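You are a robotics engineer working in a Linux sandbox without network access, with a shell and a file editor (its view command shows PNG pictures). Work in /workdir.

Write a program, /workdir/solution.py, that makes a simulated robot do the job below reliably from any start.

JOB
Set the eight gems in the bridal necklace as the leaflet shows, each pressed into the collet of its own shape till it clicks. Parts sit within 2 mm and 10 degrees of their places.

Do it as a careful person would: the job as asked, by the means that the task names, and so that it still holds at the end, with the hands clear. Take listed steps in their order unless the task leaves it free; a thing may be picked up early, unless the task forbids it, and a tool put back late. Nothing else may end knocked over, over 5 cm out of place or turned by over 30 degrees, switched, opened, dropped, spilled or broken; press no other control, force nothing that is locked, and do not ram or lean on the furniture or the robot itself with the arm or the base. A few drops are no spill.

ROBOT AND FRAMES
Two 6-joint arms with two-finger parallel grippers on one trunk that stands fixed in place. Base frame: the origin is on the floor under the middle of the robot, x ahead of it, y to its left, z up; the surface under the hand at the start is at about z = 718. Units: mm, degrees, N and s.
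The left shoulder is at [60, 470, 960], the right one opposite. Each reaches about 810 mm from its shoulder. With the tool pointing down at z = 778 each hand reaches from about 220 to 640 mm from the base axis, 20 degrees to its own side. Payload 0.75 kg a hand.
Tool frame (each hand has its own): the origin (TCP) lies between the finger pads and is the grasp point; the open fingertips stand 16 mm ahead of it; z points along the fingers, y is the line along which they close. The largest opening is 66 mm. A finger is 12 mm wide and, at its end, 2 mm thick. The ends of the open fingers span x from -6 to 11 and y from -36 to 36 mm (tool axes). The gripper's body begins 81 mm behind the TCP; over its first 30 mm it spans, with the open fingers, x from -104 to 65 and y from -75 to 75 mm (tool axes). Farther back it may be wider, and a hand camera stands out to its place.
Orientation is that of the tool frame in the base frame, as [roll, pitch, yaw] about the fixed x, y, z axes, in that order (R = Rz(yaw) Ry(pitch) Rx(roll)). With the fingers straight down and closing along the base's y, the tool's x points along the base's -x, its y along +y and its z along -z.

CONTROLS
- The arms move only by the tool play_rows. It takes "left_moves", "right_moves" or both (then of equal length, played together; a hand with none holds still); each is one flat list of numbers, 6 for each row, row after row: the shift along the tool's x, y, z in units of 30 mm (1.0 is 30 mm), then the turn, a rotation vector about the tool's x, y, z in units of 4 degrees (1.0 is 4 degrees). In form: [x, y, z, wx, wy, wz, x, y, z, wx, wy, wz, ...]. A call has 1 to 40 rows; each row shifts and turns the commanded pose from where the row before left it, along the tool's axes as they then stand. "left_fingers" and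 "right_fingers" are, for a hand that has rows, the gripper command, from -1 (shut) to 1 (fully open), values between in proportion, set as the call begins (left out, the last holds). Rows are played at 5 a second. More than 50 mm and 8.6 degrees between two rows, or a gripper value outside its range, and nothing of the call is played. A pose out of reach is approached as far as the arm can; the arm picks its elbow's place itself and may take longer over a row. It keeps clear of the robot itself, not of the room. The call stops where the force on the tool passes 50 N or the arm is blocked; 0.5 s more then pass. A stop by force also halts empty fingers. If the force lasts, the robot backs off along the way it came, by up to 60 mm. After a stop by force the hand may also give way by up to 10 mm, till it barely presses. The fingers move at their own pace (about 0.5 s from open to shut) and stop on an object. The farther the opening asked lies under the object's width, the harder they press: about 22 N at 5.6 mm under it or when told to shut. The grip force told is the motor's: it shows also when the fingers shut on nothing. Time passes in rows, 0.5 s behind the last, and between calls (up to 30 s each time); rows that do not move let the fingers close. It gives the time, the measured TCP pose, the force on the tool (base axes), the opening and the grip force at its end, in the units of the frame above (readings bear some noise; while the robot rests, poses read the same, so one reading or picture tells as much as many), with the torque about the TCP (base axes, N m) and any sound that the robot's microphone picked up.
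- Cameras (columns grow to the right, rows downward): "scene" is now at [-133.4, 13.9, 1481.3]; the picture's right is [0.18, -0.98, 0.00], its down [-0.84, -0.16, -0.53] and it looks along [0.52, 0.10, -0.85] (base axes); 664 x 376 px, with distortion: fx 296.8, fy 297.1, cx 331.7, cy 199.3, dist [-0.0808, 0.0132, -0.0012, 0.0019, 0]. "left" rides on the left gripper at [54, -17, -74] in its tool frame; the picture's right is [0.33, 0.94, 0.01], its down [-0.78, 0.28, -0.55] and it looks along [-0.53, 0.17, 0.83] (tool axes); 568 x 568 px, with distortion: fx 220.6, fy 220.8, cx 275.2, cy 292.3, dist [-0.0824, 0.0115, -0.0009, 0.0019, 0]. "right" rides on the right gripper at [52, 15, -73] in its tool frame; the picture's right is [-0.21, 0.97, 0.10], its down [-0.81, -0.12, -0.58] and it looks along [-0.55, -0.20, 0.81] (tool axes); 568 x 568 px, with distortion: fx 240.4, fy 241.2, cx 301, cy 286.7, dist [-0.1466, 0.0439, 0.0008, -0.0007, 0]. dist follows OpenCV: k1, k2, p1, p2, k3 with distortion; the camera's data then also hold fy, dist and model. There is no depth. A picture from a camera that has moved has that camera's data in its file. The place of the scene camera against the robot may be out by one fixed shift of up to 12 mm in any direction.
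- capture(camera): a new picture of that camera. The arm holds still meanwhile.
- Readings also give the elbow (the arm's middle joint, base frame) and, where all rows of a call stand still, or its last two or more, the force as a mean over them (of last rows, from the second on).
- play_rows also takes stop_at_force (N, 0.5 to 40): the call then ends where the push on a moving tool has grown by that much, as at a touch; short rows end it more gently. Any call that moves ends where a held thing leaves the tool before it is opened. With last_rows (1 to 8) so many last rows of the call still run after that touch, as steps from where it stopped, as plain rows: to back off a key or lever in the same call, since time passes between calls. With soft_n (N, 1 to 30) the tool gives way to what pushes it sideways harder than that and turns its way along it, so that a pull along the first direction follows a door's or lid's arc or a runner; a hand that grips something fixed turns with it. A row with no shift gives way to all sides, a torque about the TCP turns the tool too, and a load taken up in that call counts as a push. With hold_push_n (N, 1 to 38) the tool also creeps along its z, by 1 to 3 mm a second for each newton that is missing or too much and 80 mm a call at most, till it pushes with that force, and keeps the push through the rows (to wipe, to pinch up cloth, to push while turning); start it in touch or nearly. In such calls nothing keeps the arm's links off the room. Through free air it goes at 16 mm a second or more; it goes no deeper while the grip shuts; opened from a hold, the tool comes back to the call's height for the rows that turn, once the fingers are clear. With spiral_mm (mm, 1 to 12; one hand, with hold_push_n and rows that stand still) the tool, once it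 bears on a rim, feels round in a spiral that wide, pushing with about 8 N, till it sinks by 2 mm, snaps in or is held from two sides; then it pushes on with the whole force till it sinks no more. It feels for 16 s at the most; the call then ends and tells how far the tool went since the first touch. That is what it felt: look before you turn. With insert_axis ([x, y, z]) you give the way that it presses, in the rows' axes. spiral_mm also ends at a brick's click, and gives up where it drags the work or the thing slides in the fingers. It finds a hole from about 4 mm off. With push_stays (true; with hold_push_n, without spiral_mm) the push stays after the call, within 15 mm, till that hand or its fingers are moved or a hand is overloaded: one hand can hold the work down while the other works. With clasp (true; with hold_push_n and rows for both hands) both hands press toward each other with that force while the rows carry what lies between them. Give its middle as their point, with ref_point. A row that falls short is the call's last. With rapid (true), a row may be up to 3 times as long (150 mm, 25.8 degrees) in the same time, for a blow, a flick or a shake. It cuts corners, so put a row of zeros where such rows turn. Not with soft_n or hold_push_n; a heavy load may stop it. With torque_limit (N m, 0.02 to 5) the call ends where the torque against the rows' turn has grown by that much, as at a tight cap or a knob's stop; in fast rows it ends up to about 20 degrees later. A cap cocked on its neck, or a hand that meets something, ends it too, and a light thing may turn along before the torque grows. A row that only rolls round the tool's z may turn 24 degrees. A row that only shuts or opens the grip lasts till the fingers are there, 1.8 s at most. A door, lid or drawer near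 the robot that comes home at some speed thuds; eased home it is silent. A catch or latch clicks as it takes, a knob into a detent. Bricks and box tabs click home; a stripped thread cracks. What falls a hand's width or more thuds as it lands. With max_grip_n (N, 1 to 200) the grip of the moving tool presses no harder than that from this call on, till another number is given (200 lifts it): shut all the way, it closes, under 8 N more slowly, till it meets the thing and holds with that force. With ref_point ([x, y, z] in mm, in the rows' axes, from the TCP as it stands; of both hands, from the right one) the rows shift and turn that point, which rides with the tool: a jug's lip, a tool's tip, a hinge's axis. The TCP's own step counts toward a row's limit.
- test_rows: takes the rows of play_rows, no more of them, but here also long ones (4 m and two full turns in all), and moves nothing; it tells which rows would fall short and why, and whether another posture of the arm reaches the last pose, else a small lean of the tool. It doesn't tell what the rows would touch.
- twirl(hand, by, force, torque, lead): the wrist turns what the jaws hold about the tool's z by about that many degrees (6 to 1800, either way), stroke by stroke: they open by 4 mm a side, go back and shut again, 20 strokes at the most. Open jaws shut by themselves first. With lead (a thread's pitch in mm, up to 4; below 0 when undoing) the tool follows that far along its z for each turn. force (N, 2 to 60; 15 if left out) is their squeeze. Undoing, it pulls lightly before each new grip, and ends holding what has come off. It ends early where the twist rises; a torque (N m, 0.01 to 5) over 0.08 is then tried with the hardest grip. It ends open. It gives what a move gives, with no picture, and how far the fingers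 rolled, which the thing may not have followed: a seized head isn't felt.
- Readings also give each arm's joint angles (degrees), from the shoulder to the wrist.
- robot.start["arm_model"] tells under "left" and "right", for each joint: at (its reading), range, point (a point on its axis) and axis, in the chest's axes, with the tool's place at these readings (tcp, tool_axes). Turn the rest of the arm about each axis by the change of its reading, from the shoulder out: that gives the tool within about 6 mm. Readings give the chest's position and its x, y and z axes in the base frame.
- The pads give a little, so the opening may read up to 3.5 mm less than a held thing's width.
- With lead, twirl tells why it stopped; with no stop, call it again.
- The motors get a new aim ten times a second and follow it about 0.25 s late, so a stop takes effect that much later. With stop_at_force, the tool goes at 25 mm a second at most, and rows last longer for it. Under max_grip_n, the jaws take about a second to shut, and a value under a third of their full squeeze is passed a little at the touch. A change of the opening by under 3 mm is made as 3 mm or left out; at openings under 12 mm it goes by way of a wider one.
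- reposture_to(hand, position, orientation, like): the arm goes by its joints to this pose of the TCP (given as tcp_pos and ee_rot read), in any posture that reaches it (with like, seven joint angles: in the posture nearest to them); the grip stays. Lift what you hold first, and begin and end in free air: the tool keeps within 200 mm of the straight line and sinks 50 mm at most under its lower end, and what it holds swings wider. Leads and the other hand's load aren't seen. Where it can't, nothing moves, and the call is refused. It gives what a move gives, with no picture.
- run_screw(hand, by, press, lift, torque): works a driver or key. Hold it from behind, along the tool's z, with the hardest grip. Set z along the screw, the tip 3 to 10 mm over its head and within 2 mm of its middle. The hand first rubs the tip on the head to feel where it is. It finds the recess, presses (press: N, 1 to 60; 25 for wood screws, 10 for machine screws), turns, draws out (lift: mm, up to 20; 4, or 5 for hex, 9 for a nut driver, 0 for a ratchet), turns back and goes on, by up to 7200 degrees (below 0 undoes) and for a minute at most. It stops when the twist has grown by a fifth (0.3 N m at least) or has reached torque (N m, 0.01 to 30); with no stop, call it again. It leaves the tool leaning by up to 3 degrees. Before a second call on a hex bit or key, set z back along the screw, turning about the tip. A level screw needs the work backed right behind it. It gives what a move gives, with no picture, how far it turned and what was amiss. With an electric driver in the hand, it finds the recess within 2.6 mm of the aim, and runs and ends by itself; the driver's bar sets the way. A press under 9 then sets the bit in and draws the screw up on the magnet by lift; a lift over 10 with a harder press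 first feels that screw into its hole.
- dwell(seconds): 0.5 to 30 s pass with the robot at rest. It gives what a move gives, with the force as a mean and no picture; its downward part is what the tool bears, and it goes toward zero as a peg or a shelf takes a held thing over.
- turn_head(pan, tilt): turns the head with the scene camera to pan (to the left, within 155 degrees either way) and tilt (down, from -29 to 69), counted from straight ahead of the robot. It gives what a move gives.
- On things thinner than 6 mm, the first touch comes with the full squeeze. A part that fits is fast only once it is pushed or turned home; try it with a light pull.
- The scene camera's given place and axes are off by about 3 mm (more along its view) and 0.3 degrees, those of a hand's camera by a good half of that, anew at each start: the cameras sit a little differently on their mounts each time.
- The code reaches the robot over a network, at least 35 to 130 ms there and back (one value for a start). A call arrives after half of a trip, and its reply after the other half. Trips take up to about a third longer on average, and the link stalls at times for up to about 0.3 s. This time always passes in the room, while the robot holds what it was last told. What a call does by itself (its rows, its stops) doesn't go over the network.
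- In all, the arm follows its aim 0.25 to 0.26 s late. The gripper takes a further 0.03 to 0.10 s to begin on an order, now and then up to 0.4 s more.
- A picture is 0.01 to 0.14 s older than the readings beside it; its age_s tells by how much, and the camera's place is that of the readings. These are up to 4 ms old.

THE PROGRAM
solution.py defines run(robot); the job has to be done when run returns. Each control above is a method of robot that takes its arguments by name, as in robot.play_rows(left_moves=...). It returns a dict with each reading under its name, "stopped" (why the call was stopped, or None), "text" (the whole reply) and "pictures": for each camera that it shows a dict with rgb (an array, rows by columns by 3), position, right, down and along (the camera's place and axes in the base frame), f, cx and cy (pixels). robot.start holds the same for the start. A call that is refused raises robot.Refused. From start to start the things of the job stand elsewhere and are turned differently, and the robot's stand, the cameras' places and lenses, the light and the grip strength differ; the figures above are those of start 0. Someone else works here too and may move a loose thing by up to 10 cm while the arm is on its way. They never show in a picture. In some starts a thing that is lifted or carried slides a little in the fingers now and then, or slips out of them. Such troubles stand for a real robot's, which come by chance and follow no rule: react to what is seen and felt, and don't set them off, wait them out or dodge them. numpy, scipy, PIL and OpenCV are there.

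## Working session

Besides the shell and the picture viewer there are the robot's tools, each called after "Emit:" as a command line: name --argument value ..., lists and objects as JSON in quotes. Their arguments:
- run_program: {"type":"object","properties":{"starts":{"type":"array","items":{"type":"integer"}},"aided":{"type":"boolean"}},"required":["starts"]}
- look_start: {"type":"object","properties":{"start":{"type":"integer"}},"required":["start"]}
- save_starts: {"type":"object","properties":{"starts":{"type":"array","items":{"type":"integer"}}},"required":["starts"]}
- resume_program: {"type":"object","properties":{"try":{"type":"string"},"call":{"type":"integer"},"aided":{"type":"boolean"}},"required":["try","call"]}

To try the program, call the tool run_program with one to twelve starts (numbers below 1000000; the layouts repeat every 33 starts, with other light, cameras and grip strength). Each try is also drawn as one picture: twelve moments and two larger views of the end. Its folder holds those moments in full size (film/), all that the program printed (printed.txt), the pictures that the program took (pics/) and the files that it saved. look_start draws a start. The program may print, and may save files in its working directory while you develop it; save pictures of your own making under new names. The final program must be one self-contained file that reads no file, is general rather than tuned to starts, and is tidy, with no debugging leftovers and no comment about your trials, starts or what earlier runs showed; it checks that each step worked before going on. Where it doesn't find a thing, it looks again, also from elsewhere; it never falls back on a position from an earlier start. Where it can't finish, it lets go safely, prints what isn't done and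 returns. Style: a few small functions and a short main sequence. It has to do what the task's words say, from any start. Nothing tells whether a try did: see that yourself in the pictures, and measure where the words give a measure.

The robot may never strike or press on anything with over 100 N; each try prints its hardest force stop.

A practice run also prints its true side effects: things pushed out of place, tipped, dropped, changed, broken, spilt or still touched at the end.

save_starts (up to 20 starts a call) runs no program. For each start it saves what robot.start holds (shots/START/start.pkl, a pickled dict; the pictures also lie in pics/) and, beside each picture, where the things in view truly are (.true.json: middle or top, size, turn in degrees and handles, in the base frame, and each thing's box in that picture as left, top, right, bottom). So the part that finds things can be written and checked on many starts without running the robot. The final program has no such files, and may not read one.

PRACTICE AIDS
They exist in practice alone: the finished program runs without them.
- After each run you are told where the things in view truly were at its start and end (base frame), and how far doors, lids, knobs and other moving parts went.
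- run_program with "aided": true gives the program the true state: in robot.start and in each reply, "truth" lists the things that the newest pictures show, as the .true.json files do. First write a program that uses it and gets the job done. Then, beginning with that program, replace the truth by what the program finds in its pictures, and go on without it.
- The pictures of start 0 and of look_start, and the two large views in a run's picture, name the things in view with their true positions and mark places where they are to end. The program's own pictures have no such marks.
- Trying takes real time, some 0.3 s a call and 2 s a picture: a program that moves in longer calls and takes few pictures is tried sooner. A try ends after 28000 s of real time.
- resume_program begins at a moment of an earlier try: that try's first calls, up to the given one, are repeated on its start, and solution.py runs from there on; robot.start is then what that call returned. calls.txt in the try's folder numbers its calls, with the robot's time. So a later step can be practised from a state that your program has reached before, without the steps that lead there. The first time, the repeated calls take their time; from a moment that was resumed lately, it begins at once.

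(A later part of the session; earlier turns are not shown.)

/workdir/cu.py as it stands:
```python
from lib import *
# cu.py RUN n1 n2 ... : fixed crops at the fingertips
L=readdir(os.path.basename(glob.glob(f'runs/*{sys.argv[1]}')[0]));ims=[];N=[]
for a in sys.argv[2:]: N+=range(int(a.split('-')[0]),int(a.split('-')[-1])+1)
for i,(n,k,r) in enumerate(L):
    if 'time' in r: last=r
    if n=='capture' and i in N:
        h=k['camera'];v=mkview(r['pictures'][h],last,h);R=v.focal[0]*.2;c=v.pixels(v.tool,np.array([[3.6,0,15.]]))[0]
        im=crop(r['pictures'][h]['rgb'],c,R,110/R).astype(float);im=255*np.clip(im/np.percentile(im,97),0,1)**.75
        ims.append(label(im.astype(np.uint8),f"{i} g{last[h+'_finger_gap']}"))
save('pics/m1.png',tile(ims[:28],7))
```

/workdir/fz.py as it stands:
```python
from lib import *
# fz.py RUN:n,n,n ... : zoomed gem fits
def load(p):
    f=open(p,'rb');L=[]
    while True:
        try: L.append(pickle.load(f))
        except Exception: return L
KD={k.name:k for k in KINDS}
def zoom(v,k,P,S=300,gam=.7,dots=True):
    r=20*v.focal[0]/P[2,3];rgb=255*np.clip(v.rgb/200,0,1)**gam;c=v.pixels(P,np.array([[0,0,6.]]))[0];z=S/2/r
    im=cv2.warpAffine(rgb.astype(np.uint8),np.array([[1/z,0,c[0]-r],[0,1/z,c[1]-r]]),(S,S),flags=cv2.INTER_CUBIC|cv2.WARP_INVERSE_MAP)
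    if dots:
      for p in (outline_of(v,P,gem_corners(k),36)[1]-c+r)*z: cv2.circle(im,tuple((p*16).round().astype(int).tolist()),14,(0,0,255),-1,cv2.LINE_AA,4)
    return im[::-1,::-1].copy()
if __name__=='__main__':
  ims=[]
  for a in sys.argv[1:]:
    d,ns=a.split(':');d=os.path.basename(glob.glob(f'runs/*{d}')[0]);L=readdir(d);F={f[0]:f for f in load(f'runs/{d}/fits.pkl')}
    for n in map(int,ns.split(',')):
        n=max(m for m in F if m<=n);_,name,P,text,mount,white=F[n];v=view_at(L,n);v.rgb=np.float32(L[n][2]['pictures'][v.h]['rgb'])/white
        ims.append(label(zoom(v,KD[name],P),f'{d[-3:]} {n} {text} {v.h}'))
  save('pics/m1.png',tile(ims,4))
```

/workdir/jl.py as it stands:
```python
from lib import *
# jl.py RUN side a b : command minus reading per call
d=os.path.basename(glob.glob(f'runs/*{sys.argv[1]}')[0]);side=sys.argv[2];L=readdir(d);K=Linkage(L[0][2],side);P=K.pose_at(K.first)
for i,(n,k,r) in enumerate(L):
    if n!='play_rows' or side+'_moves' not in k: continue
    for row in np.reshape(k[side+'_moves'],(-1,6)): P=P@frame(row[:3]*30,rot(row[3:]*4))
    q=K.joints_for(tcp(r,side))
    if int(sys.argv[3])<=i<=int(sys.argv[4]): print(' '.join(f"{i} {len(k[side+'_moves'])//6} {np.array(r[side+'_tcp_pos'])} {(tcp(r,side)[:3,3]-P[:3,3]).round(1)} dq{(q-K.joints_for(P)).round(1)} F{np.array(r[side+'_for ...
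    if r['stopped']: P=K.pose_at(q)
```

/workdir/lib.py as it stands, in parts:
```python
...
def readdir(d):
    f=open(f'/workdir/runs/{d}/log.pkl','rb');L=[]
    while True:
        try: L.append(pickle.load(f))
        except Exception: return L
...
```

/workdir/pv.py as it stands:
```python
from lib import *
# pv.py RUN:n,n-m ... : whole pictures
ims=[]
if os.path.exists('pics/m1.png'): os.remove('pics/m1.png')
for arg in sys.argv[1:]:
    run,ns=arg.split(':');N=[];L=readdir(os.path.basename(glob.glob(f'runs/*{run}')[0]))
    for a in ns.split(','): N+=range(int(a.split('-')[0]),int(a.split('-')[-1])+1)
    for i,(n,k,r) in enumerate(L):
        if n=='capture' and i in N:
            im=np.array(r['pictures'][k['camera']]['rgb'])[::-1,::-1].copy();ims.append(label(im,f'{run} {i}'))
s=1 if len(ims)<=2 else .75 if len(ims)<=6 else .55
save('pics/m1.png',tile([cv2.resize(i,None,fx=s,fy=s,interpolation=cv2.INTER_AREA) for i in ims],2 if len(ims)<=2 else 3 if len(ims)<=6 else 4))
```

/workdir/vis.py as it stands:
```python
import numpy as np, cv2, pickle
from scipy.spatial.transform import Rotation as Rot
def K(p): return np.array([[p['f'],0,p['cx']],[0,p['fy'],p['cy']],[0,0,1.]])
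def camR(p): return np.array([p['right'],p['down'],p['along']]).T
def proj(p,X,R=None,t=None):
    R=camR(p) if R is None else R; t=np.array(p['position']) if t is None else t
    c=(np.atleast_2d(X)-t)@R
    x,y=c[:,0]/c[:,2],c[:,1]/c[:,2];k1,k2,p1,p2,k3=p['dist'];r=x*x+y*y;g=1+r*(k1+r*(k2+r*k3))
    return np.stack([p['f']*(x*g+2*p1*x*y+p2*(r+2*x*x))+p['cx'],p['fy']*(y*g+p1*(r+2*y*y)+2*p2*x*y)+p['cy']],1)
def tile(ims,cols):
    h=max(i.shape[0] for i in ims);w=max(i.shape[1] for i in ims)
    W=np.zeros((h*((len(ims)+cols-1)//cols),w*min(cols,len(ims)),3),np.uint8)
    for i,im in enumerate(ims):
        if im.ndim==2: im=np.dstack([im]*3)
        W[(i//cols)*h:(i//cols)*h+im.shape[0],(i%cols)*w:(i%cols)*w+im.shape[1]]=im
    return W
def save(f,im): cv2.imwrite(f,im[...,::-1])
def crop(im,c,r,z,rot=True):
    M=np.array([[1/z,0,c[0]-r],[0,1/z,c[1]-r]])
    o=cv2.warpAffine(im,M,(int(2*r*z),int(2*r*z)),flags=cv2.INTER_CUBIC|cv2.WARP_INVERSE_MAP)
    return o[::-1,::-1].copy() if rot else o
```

```bash
cd /workdir && export OMP_NUM_THREADS=1 && grep -B8 -A9 "TROUBLE 278" runs/020_start140/o.txt | tr -s ' '| cut -c1-90 | tr '\n' ';'; echo; python jl.py 020_start140 left 273 279; python jl.py 020_start136 right 217 250; python fz.py 020_start136:216,288,352 >/dev/null; python cu.py 020_start136 216-262
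```

```text
 plan square 2.7 right 0 20 90 (66.3, 1.95, 27.6, 0); look 273 right pearls 0.24 ag 0.74 True [-0.6 0. 9.3] [0.1 0.7 0.3]; found 273 1.00 0.96 [-5.99 -3.7 0.03] 0.3; look 275 right pearls 0.00 ag 0.00 False [0. 0. 0.] [-0. 0. 0.]; found 275 1.00 0.95 [ 0.94 -0.11 2.46] -0.6; settle [2.48 1.06 0.45]; settle [1.38 0.54 0.18]; touch -8.6 [-13.1 -11.4 25.5];TROUBLE 278 the fingers did not come down beside the gem; plan square 2.8 right 0 20 180 (66.3, 1.95, 27.6, 0); look 280 right pearls 0.44 ag 0.97 True [0.7 1.7 0. ] [ 0.1 -0.1 -0.1]; found 280 1.00 0.95 [1.71 2.18 0.01] -0.8; look 282 right pearls 0.28 ag 0.00 False [0. 0. 0.] [ 0. 0. -0.]; found 282 0.98 0.94 [ 0.21 -0.27 0.64] 0.3; settle [ 0.52 -1.43 -1.1 ]; touch 0.8 [-10. -10.6 11.5]; found 286 0.98 0.93 [-0.01 0.2 0.01] -0.1; settle [-0.28 0.39 0.9 ];
217 12 [453.2 -2.9 794. ] [-0.2 1.7 2.7] dq[0.1 -0.1 -0.4 0. 0.3 0.2] F[-3. -4. 2.] g17.9 [  55.   55.   55.  -17.   57. -128.]
219 8 [458. -8.5 778.2] [1. 2.7 5. ] dq[0. -0.2 -0.5 0.2 0.2 0.3] F[-0. 0. 3.] g17.9 
220 8 [458.4 -7.7 777.9] [1.2 1.6 3.5] dq[-0.1 -0.2 -0.4 0.3 0.1 0.1] F[-4. -5. 3.] g17.9 
221 8 [457.8 -4.7 782.8] [0.5 3.2 6.9] dq[0.1 -0.4 -0.5 0.3 0.3 0. ] F[1. -0. 3.] g17.9 
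222 8 [460.3 -5.6 781.3] [2.7 2.6 6.9] dq[-0.2 -0.2 -1. 0.5 0.5 -0.2] F[-1. 1. 4.] g17.9 
223 8 [459.5 -6.4 779.7] [3. 1.7 5.9] dq[-0.2 -0.3 -0.6 0.2 0.2 -0. ] F[-0. -0. 3.] g17.9 
225 8 [458.7 -4.3 776.5] [2.8 3.1 6.9] dq[-0.1 -0. -1.4 0.6 0.9 -0.6] F[0. 1. 3.] g17.9 
226 8 [458. -5.4 774.8] [2.2 2.6 5.7] dq[-0.1 -0.2 -0.7 0.2 0.2 -0.1] F[-0. -1. 4.] g17.9 
227 8 [458. -5.2 776.2] [1.9 2.7 6.5] dq[-0.1 -0.2 -0.9 0.4 0.6 0. ] F[1. 0. 4.] g17.9 
228 8 [458. -6.2 775.9] [1.6 1.8 6.5] dq[-0. -0.3 -0.6 0.1 0.5 0. ] F[-2. -3. 3.] g17.9 
229 8 [458. -6.1 774.9] [1.2 1.3 5.6] dq[-0. -0.3 -0.6 0.2 0.6 -0. ] F[-5. -6. 2.] g17.9 
230 8 [459.2 -4.9 775.7] [2.1 2. 6. ] dq[-0.2 -0.3 -0.6 0.5 0.2 -0.3] F[-0. -1. 4.] g17.9 
231 3 [460.7 -3.6 772.8] [3.4 2.6 11.1] dq[-0.1 -0.7 -0.7 0.2 0.6 -0.3] F[-8. -11. 10.] g17.9 
234 8 [459.8 -4.7 779.7] [1. 1.2 5.5] dq[-0. -0.6 0.1 0.1 -0.1 0.3] F[-2. -4. 3.] g17.9 
236 8 [461.2 -3.2 777.1] [2.3 2.2 6.7] dq[-0. -0.3 -0.6 0.1 0.4 0.1] F[1. 1. 3.] g17.9 
237 8 [460.2 -3.6 774.2] [1.8 2.3 4.4] dq[-0. 0. -0.9 0.2 0.5 -0.2] F[-3. -3. 3.] g17.9 
238 8 [461.6 -2.1 778.5] [3.1 4. 7.6] dq[-0.1 -0.1 -1.2 0.4 0.4 -0.2] F[1. 1. 4.] g17.9 
239 8 [460.1 -4.1 774.7] [2.4 3.1 5.2] dq[-0.1 -0.1 -0.7 0.3 0. -0.1] F[-0. -1. 3.] g17.9 
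240 8 [460.4 -4.9 775.5] [2.5 2.2 5.1] dq[-0.1 -0. -0.9 0.1 0.5 -0.1] F[-2. -3. 4.] g17.9 
241 8 [458.8 -3.6 778.2] [1. 3. 7.5] dq[0.1 -0.5 -0.4 0.2 0.3 0.3] F[2. 3. 5.] g17.9 
242 3 [460.5 -2.1 776.6] [2.6 3.9 14.2] dq[0. -1.1 -0.5 0.1 0.5 -0. ] F[-8. -11. 12.] g17.9 
245 8 [460.2 -6.7 779.8] [0.5 1.4 6.3] dq[0. -0.8 0.4 0. -0.3 0.4] F[0. 0. 3.] g17.9 
247 8 [460.4 -5.5 775.6] [0.5 1.9 6.3] dq[-0.1 -0.6 -0. 0.5 0. -0.1] F[-0. 0. 4.] g17.9 
248 3 [462.6 -3.5 774.4] [2.4 3.2 13.2] dq[0. -1.1 -0.4 0. 0.5 0.1] F[-7. -11. 11.] g17.9 
```

View /workdir/pics/m1.png

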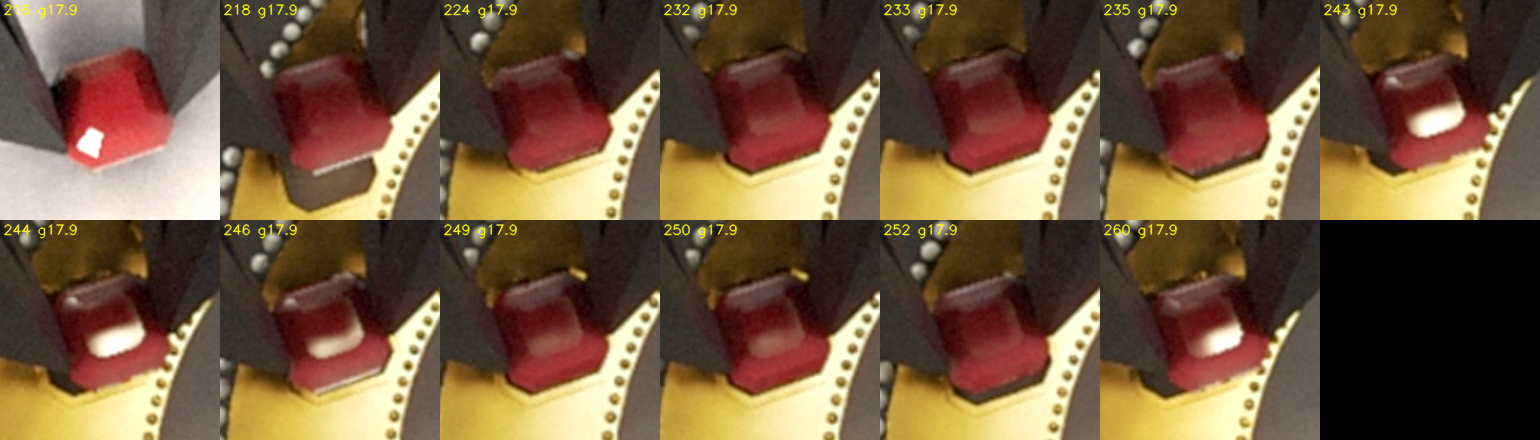

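```bash
cd /workdir && export OMP_NUM_THREADS=1 && cat > t39.py <<'E'
import glob,re,sys,numpy as np
first=[];tops=[]
for f in sorted(sum([glob.glob(f'runs/{r}_*/o.txt') for r in sys.argv[1:]],[])):
    seq=[]
    for l in open(f):
        if ' down ' in l and 'TROUBLE' not in l and 'File' not in l:
            m=re.search(r'(27.6|26) \[(.*?)\]',l)
            if m: seq.append((m[1]=='26',np.array(m[2].split(),float)))
        if l.startswith('    top'): tops.append(float(l.split()[1]))
        if 'plan' in l or 'SET' in l:
            if len(seq)>1: print(f[5:8],f[14:-6],' '.join(('V' if v else '')+f'{d[0]},{d[1]},{d[2]}' for v,d in seq))
            elif seq and not seq[0][0]: first.append(seq[0][1])
            seq=[]
first=np.array(first);print(len(first),np.percentile(first[:,2],[0,5,25,50,75,95,100]),np.percentile(np.hypot(*first[:,:2].T),[50,75,95,100]).round(1),np.percentile(tops,[0,5,50,95,98,100]))
E
python t39.py 017 018 020
```

```text
020 135 0.3,0.1,4.0 0.2,0.2,4.0 1.6,0.1,4.0 -1.0,0.0,4.0 V0.3,-0.6,2.8
020 136 -0.3,-0.8,4.3 -1.3,-3.7,8.2 1.1,-0.5,5.9 -2.8,-4.7,8.0 V-1.7,-0.3,4.1
020 136 -0.2,-0.3,3.9 -0.1,-0.5,4.0 -1.9,-1.0,6.1 -1.5,-0.4,3.8 V-1.5,0.2,2.4
020 136 -0.1,-1.9,4.1 0.9,0.7,1.7
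020 146 -1.0,8.1,9.4 0.5,-0.6,6.5 0.6,5.1,8.6 -0.4,-0.8,6.0 V-0.2,2.8,4.1
020 149 -0.4,-0.3,2.6 -0.4,-0.3,2.6 0.7,-0.4,2.6 -2.1,-0.4,2.6 V-1.0,-2.3,1.1
020 158 -3.1,-0.9,5.1 1.0,-0.1,2.8
020 158 -0.3,0.6,4.9 -0.3,0.5,4.8 1.2,0.6,7.9 -1.4,0.7,8.1
020 158 0.2,-0.3,4.6 0.1,-0.4,4.6 1.7,-0.3,4.6 -1.4,-0.3,4.6 V0.4,-0.7,2.8
020 158 -0.2,0.3,3.8 0.9,-0.0,1.8
57 [1.1  1.3  1.6  1.9  2.2  2.52 7.1 ] [0.5 0.7 1.4 3.2] [-0.8  -0.31  0.3   1.22  1.5   1.5 ]
```

```bash
cd /workdir && export OMP_NUM_THREADS=1 && grep -B3 -A42 "TROUBLE 281" runs/020_start146/o.txt | grep -v -e settle -e look | tr -s ' '| cut -c1-70 | tr '\n' ';'; echo;  grep -B2 -A22 "TROUBLE 215" runs/020_start158/o.txt | grep -v -e settle -e look | tr -s ' '| cut -c1-70 | tr '\n' ';'; echo; grep -B3 -A9 "TROUBLE 23" runs/020_start149/o.txt | tr -s ' '| cut -c1-80 | tr '\n' ';'; python pv.py 020_start146:278-287 020_start158:216-217 020_start149:21-23
```

```text
TROUBLE 281 the right arm stopped: stopped in row 8 (right hand): the ; plan round 5.5 left 15 10 240 (-92, -62, 26, 330); found 284 1.00 0.86 [-0.78 -2.02 0.01] -0.9; top -0.8; push 7 [ 1.5 -0.7 13.6] [420.82 0.08 774.11] False; push 14 [-6.9 10.3 20.1] [420.82 0.18 774.01] False; push 21 [-8.5 12.1 27.2] [420.92 0.09 774.02] False; push 28 [-1.3 2. 32.3] [420.92 -0.11 773.82] False; push 33 [-2.4 3. 40.4] [420.93 -0.12 773.72] False;TROUBLE 299 the round gem did not click; plan round 5.6 right 15 -14 210 (60, -80, 26, 330); found 302 0.98 0.86 [-0.33 -0.09 0.01] 1.1; found 304 1.00 0.86 [-0.05 0.05 0. ] 1.3; grip -1.1 32.8; held 308 0.97 [-0.19 -0.08] -1.0 [ 6.62 -0.29 20.36]; down 319 ro r 26 [-0.3 -0.4 0.8] 0 False; plan round 0.6 right 15 0 0 (39, -21.35, 27.6, 180); found 323 0.84 0.69 [-0.62 0.19 0.01] -0.9; found 325 0.89 0.40 [ 0.1 -0.06 0.01] 0.8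;
 down 212 ro r 27.6 [-1.4 0.7 8.1] 0 False;TROUBLE 215 the right arm stopped: stopped in row 26 (right hand): the; plan round 1.0 right 15 10 120 (39, -21.35, 27.6, 30); found 217 0.83 0.71 [15.1 16.49 -0.01] -14.8; plan round 1.2 right 15 10 30 (39, -21.35, 27.6, 30); found 219 0.77 0.76 [-0.17 -0.29 -0. ] -2.6; found 221 0.73 0.75 [-0. -0.04 -0. ] 6.0; grip -0.9 32.9; held 224 0.93 [-0.93 -0.3 ] -1.7 [ 1.5 -0.27 20.96];
size left 0.957 0.969 [-6.5 10.3 10.6]; look 20 right pearls 0.46 ag 0.94 True [0.2 5.1 4. ] [2.5 1.1 0.4]; look 23 right pearls 0.39 ag 0.68 False [0. 0. 0.] [-0. 0. 0.];TROUBLE 23 the necklace is not in view; look 25 right pearls 0.59 ag 0.76 True [-1.5 -2. 0. ] [ 0.5 -0.5 0. ]; look 28 right pearls 0.54 ag 0.66 False [0. 0. 0.] [0. 0. 0.];TROUBLE 28 the necklace is not in view; look 30 right pearls 0.43 ag 0.97 True [ 0.3 -0.1 -0.2] [0.3 0.6 0.1]; look 33 right pearls 0.39 ag 0.75 True [-0.4 -0.6 0.1] [ 0.2 -0.3 -0.1];size right 0.957 0.961 [-1.7 -2.4 6.3]; look 36 left pearls 0.43 ag 1.00 True [-4.5 -1.7 1.3] [-0. -0.2 0. ]; look 38 left pearls 0.04 ag 0.00 False [0. 0. 0.] [-0. 0. 0.]; look 40 left pearls 1.00 ag 0.98 True [-0.4 -1.7 1.7] [-0. -0.1 -0.1];
```

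View /workdir/pics/m1.png

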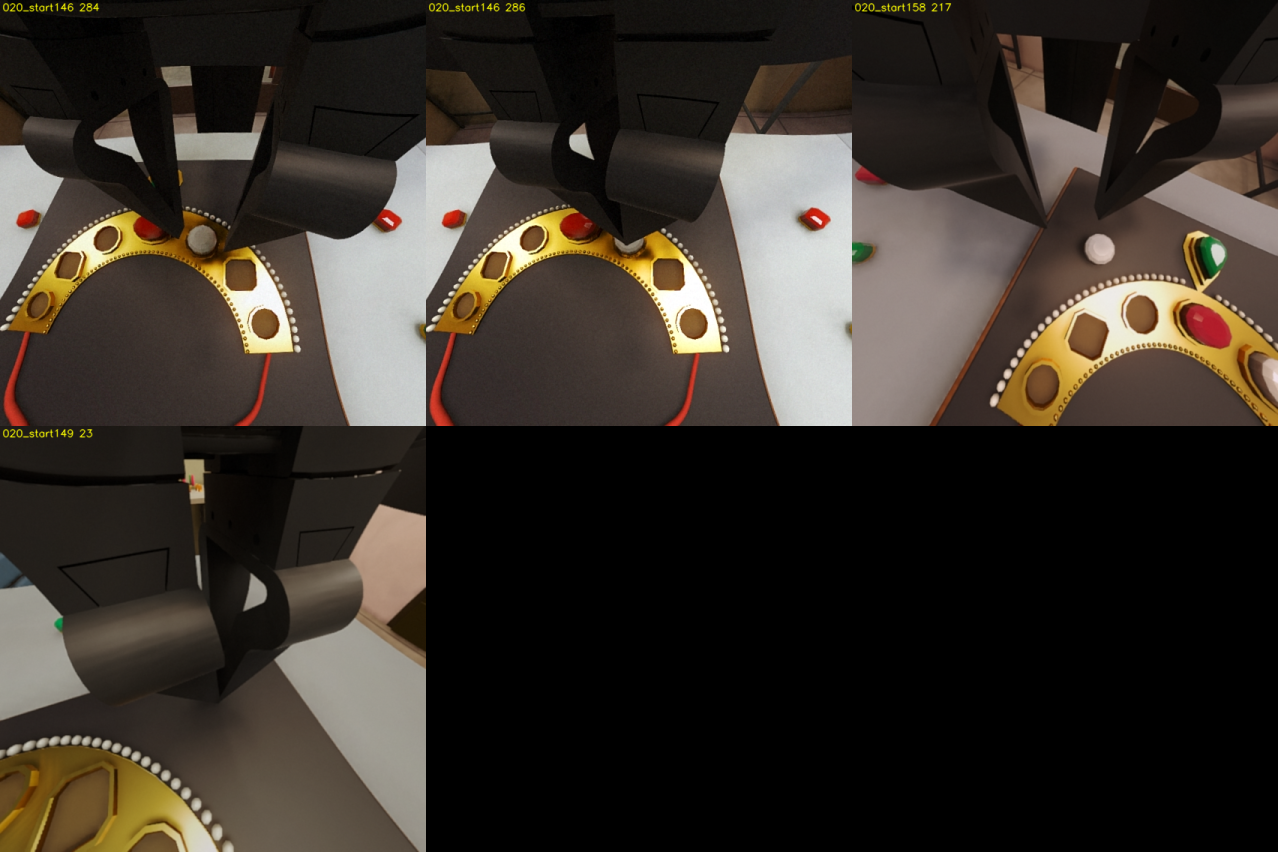

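```bash
cd /workdir && export OMP_NUM_THREADS=1 && cat > hd.py <<'E'
from lib import *
for run in sys.argv[1:]:
    L=readdir(os.path.basename(glob.glob(f'runs/*{run}')[0]))
    print(run,[(i,re.search('heard:(.*)',r['text'])[1][:50]) for i,(n,k,r) in enumerate(L) if 'heard:' in r.get('text','')])
E
python hd.py 020_start146 020_start142 020_start158; grep SET runs/020_start146/o.txt | awk '{print $(NF-1)}' | tr '\n' ' '; python jl.py 020_start146 right 274 282
```

```text
020_start146 [(80, ' snap'), (250, ' snap'), (279, ' snap'), (309, ' pop'), (350, ' snap'), (388, ' snap'), (421, ' snap'), (460, ' snap'), (501, ' snap'), (540, ' snap')]
020_start142 [(81, ' snap'), (151, ' snap'), (192, ' snap')]
020_start158 [(81, ' snap'), (114, ' snap'), (158, ' snap'), (248, ' snap'), (354, ' snap'), (405, ' snap'), (439, ' snap'), (501, ' snap')]
81 251 351 389 422 461 502 541 275 8 [415.5 -4.5 762.1] [1.2 -1. 1.4] dq[-0. -0.2 -0.2 -0.8 0.2 0.6] F[-5. -5. 4.] g19.4 
277 8 [416.7 -4.8 757. ] [2.5 -0.9 1.1] dq[-0.3 0.3 -0.9 -0.4 0.9 0.4] F[-6. -7. 4.] g19.4 
278 8 [416. -6.1 757.1] [2.5 -1.9 1.2] dq[-0.2 -0. -0.4 -0.6 0.5 0.3] F[-5. -5. 4.] g19.4 
279 8 [416.2 -3.1 759.8] [3. 0.5 3.9] dq[-0.2 -0.2 -0.4 -0.2 0.2 0.4] F[1. 2. -0.] g0.0 
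280 3 [416. -3.6 759.8] [-0.2 -0.5 0. ] dq[-0. 0.1 -0.2 -0.2 0.4 0.2] F[-7. -6. 0.] g7.9 
281 3 [415.5 -4.3 774.5] [-1.8 -0.5 -11.1] dq[0.1 1.2 -0.1 0.4 -0.5 -0.3] F[10. 11. -8.] g7.9 
282 18 [239.1 -374.3 947.5] [-0.3 4.2 -0.6] dq[0.4 -0.1 0.2 0.7 -0.8 0.4] F[6. 3. 1.] g7.9 
```

```bash
cd /workdir && export OMP_NUM_THREADS=1 && python - <<'E'
from lib import *
L=readdir('019_start100');seen=set()
for i,(n,k,r) in enumerate(L):
    if i>292 and i<330:
        for t in r.get('truth',[]):
            key=(t['name'],tuple(t['centre']))
            if key not in seen and (t['name']=='round gem' or 'block' in t['name']): seen.add(key);print(i,{a:b for a,b in t.items() if a!='box'})
E
cat dev/exp7.py | head -30
```

```text
293 {'name': 'round gem', 'centre': [449.0, 166.0, 755.0], 'size': [21.0, 21.0, 13.0], 'yaw': 160.0, 'tilt': 0, 'foot_top_z': [748.0, 761.0]}
293 {'name': 'round gem', 'centre': [521.0, -19.0, 725.0], 'size': [21.0, 21.0, 13.0], 'yaw': -21.0, 'tilt': 180, 'foot_top_z': [719.0, 732.0]}
293 {'name': 'necklace setting block', 'centre': [479.0, 130.0, 735.0], 'size': [261.0, 235.0, 33.0], 'yaw': -79.0, 'tilt': 0, 'foot_top_z': [719.0, 752.0]}
_put = put_in; _done = []
def put_in(bench, arm, gem, place):
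    if place[:2] in _done: return _put(bench, arm, gem, place)
    _done.append(place[:2]); i = len(_done)
    o = arc((2.5, 3.5, 3, 6)[i % 4], [i * 100])[0]
    note('OFFSET', o)
    hover(bench, arm, bench.on_block(*place) @ gem.grasp)
    lower(bench, arm, gem, place + np.r_[o, 0, 0], RIM_Z)
```

```bash
cd /workdir && export OMP_NUM_THREADS=1 && cat > t40.py <<'E'
import glob,re,sys,numpy as np
R=[]
for f in sorted(sum([glob.glob(f'runs/{r}_*/o.txt') for r in sys.argv[1:]],[])):
    for l in open(f):
        m=re.match(r'\s+look (\d+) \w+ pearls (\S+) ag (\S+) (\w+) \[(.*?)\]',l)
        if m and int(m[1])>60 and m[4]=='True': R.append((float(m[2]),float(m[3]),abs(float(m[5].split()[2]))))
R=np.array(R)
for p0,p1 in ((.2,.3),(.3,.4),(.4,.55),(.55,1.1)):
    print(p0,[ (lambda z:(len(z),*np.percentile(z,[50,90,100]).round(1).tolist()) if len(z) else 0)(R[(R[:,0]>=p0)&(R[:,0]<p1)&(R[:,1]>=a0)&(R[:,1]<a1),2]) for a0,a1 in ((.68,.8),(.8,.9),(.9,1.1))])
E
python t40.py 018 019 020
```

```text
0.2 [(5, 0.8, 6.0, 9.3), (5, 0.5, 1.0, 1.1), (70, 0.4, 1.1, 4.1)]
0.3 [(6, 1.4, 15.2, 15.7), (14, 0.2, 1.6, 8.4), (134, 0.3, 1.2, 3.9)]
0.4 [(49, 0.8, 13.4, 15.2), (65, 0.1, 0.6, 2.6), (469, 0.2, 1.1, 4.7)]
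0.55 [(65, 0.3, 1.6, 2.1), (190, 0.3, 1.3, 3.1), (700, 0.3, 1.4, 5.1)]
```

```bash
cd /workdir && export OMP_NUM_THREADS=1 && python - <<'E'
import glob,re
for f in sorted(sum([glob.glob(f'runs/{r}_*/o.txt') for r in ('018','019','020')],[])):
    o=[]
    for l in open(f):
        m=re.match(r'\s+look (\d+) \w+ pearls (\S+) ag (\S+) (\w+) \[(.*?)\]',l)
        if m and int(m[1])>60 and m[4]=='True' and abs(float(m[5].split()[2]))>5: o.append(f'{m[1]}:{m[2]},{m[3]},{float(m[5].split()[2]):.0f}')
    if o: print(f,o)
E
cat bz.py
```

```text
runs/018_start116/o.txt ['272:0.61,0.61,6', '982:0.67,1.00,5']
runs/019_start100/o.txt ['273:0.48,0.71,12', '327:0.48,0.72,12', '381:0.48,0.77,13', '435:0.48,0.75,14', '489:0.48,0.78,13', '543:0.48,0.74,12', '651:0.50,0.69,10', '705:0.48,0.71,12']
runs/020_start133/o.txt ['241:0.37,0.85,8']
runs/020_start140/o.txt ['273:0.24,0.74,9']
runs/020_start142/o.txt ['247:0.39,0.74,16', '301:0.41,0.76,15', '355:0.41,0.71,15', '409:0.41,0.72,15', '463:0.41,0.69,14', '571:0.39,0.74,15']
from fz import *
def looks(d):
    d=os.path.basename(glob.glob(f'runs/*{d}')[0]);L=readdir(d);out={}
    for n,guess,res,has,free,white in load(f'runs/{d}/looks.pkl'):
        out[n]=(L[n][2]['pictures'][L[n][1]['camera']],guess,res,has,free,white,L[n][1]['camera'])
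    return out
def mk(e):
    pic,guess,res,has,free,white,side=e;v=View(pic);v.rgb/=white;v.free=np.float32(np.unpackbits(free)[:v.free.size].reshape(v.free.shape));return v,guess,res
if __name__=='__main__':
  ims=[]
  for a in sys.argv[1:]:
    d,ns=a.split(':');K=looks(d)
    for n in map(int,ns.split(',')):
        n=max(m for m in K if m<=n);v,g,r=mk(K[n]);im=draw_block(v,r,.85)
        ims.append(label(im,f'{d[-3:]} {n} {K[n][3]} {fit_block(v,r)[1]:.2f}'))
  save('pics/m1.png',tile(ims,3))
```

```bash
cd /workdir && export OMP_NUM_THREADS=1 && python bz.py 019_start100:273 020_start142:247,195 020_start133:241 020_start140:273 020_start149:28
```

```text
Traceback (most recent call last):
  File "/workdir/bz.py", line 15, in <module>
    ims.append(label(im,f'{d[-3:]} {n} {K[n][3]} {fit_block(v,r)[1]:.2f}'))
                                                  ~~~~~~~~~^^^^^
TypeError: fit_block() missing 1 required positional argument: 'tilt_doubt'
```

View /workdir/pics/m1.png

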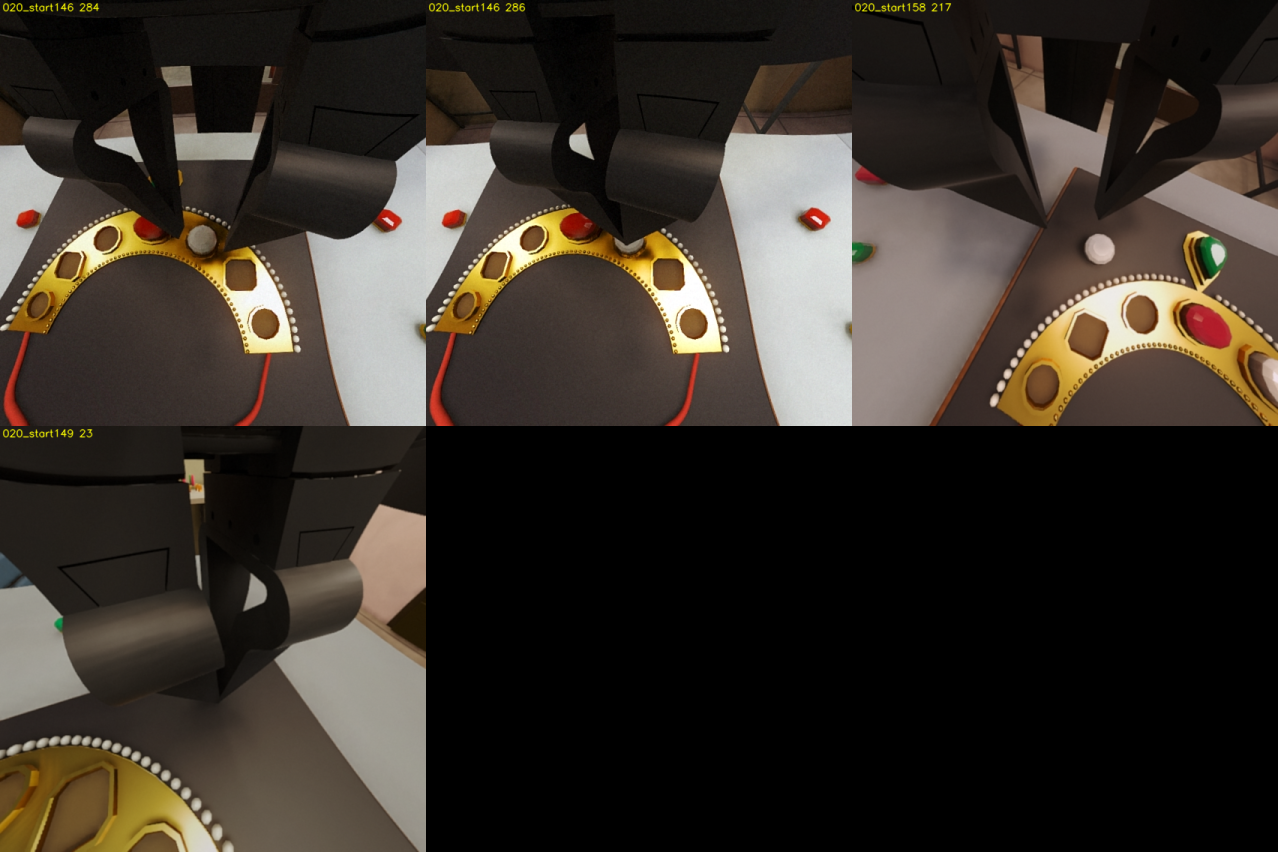

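```bash
cd /workdir && export OMP_NUM_THREADS=1 && sed -i 's/fit_block(v,r)/fit_block(v,r,.2)/' bz.py && echo "if os.path.exists('/workdir/pics/m1.png') and 'KEEP' not in os.environ: os.remove('/workdir/pics/m1.png')" >> lib.py && python bz.py 019_start100:273 020_start142:247,195 020_start133:241 020_start140:273 020_start149:28
```

```text
(no output)
```

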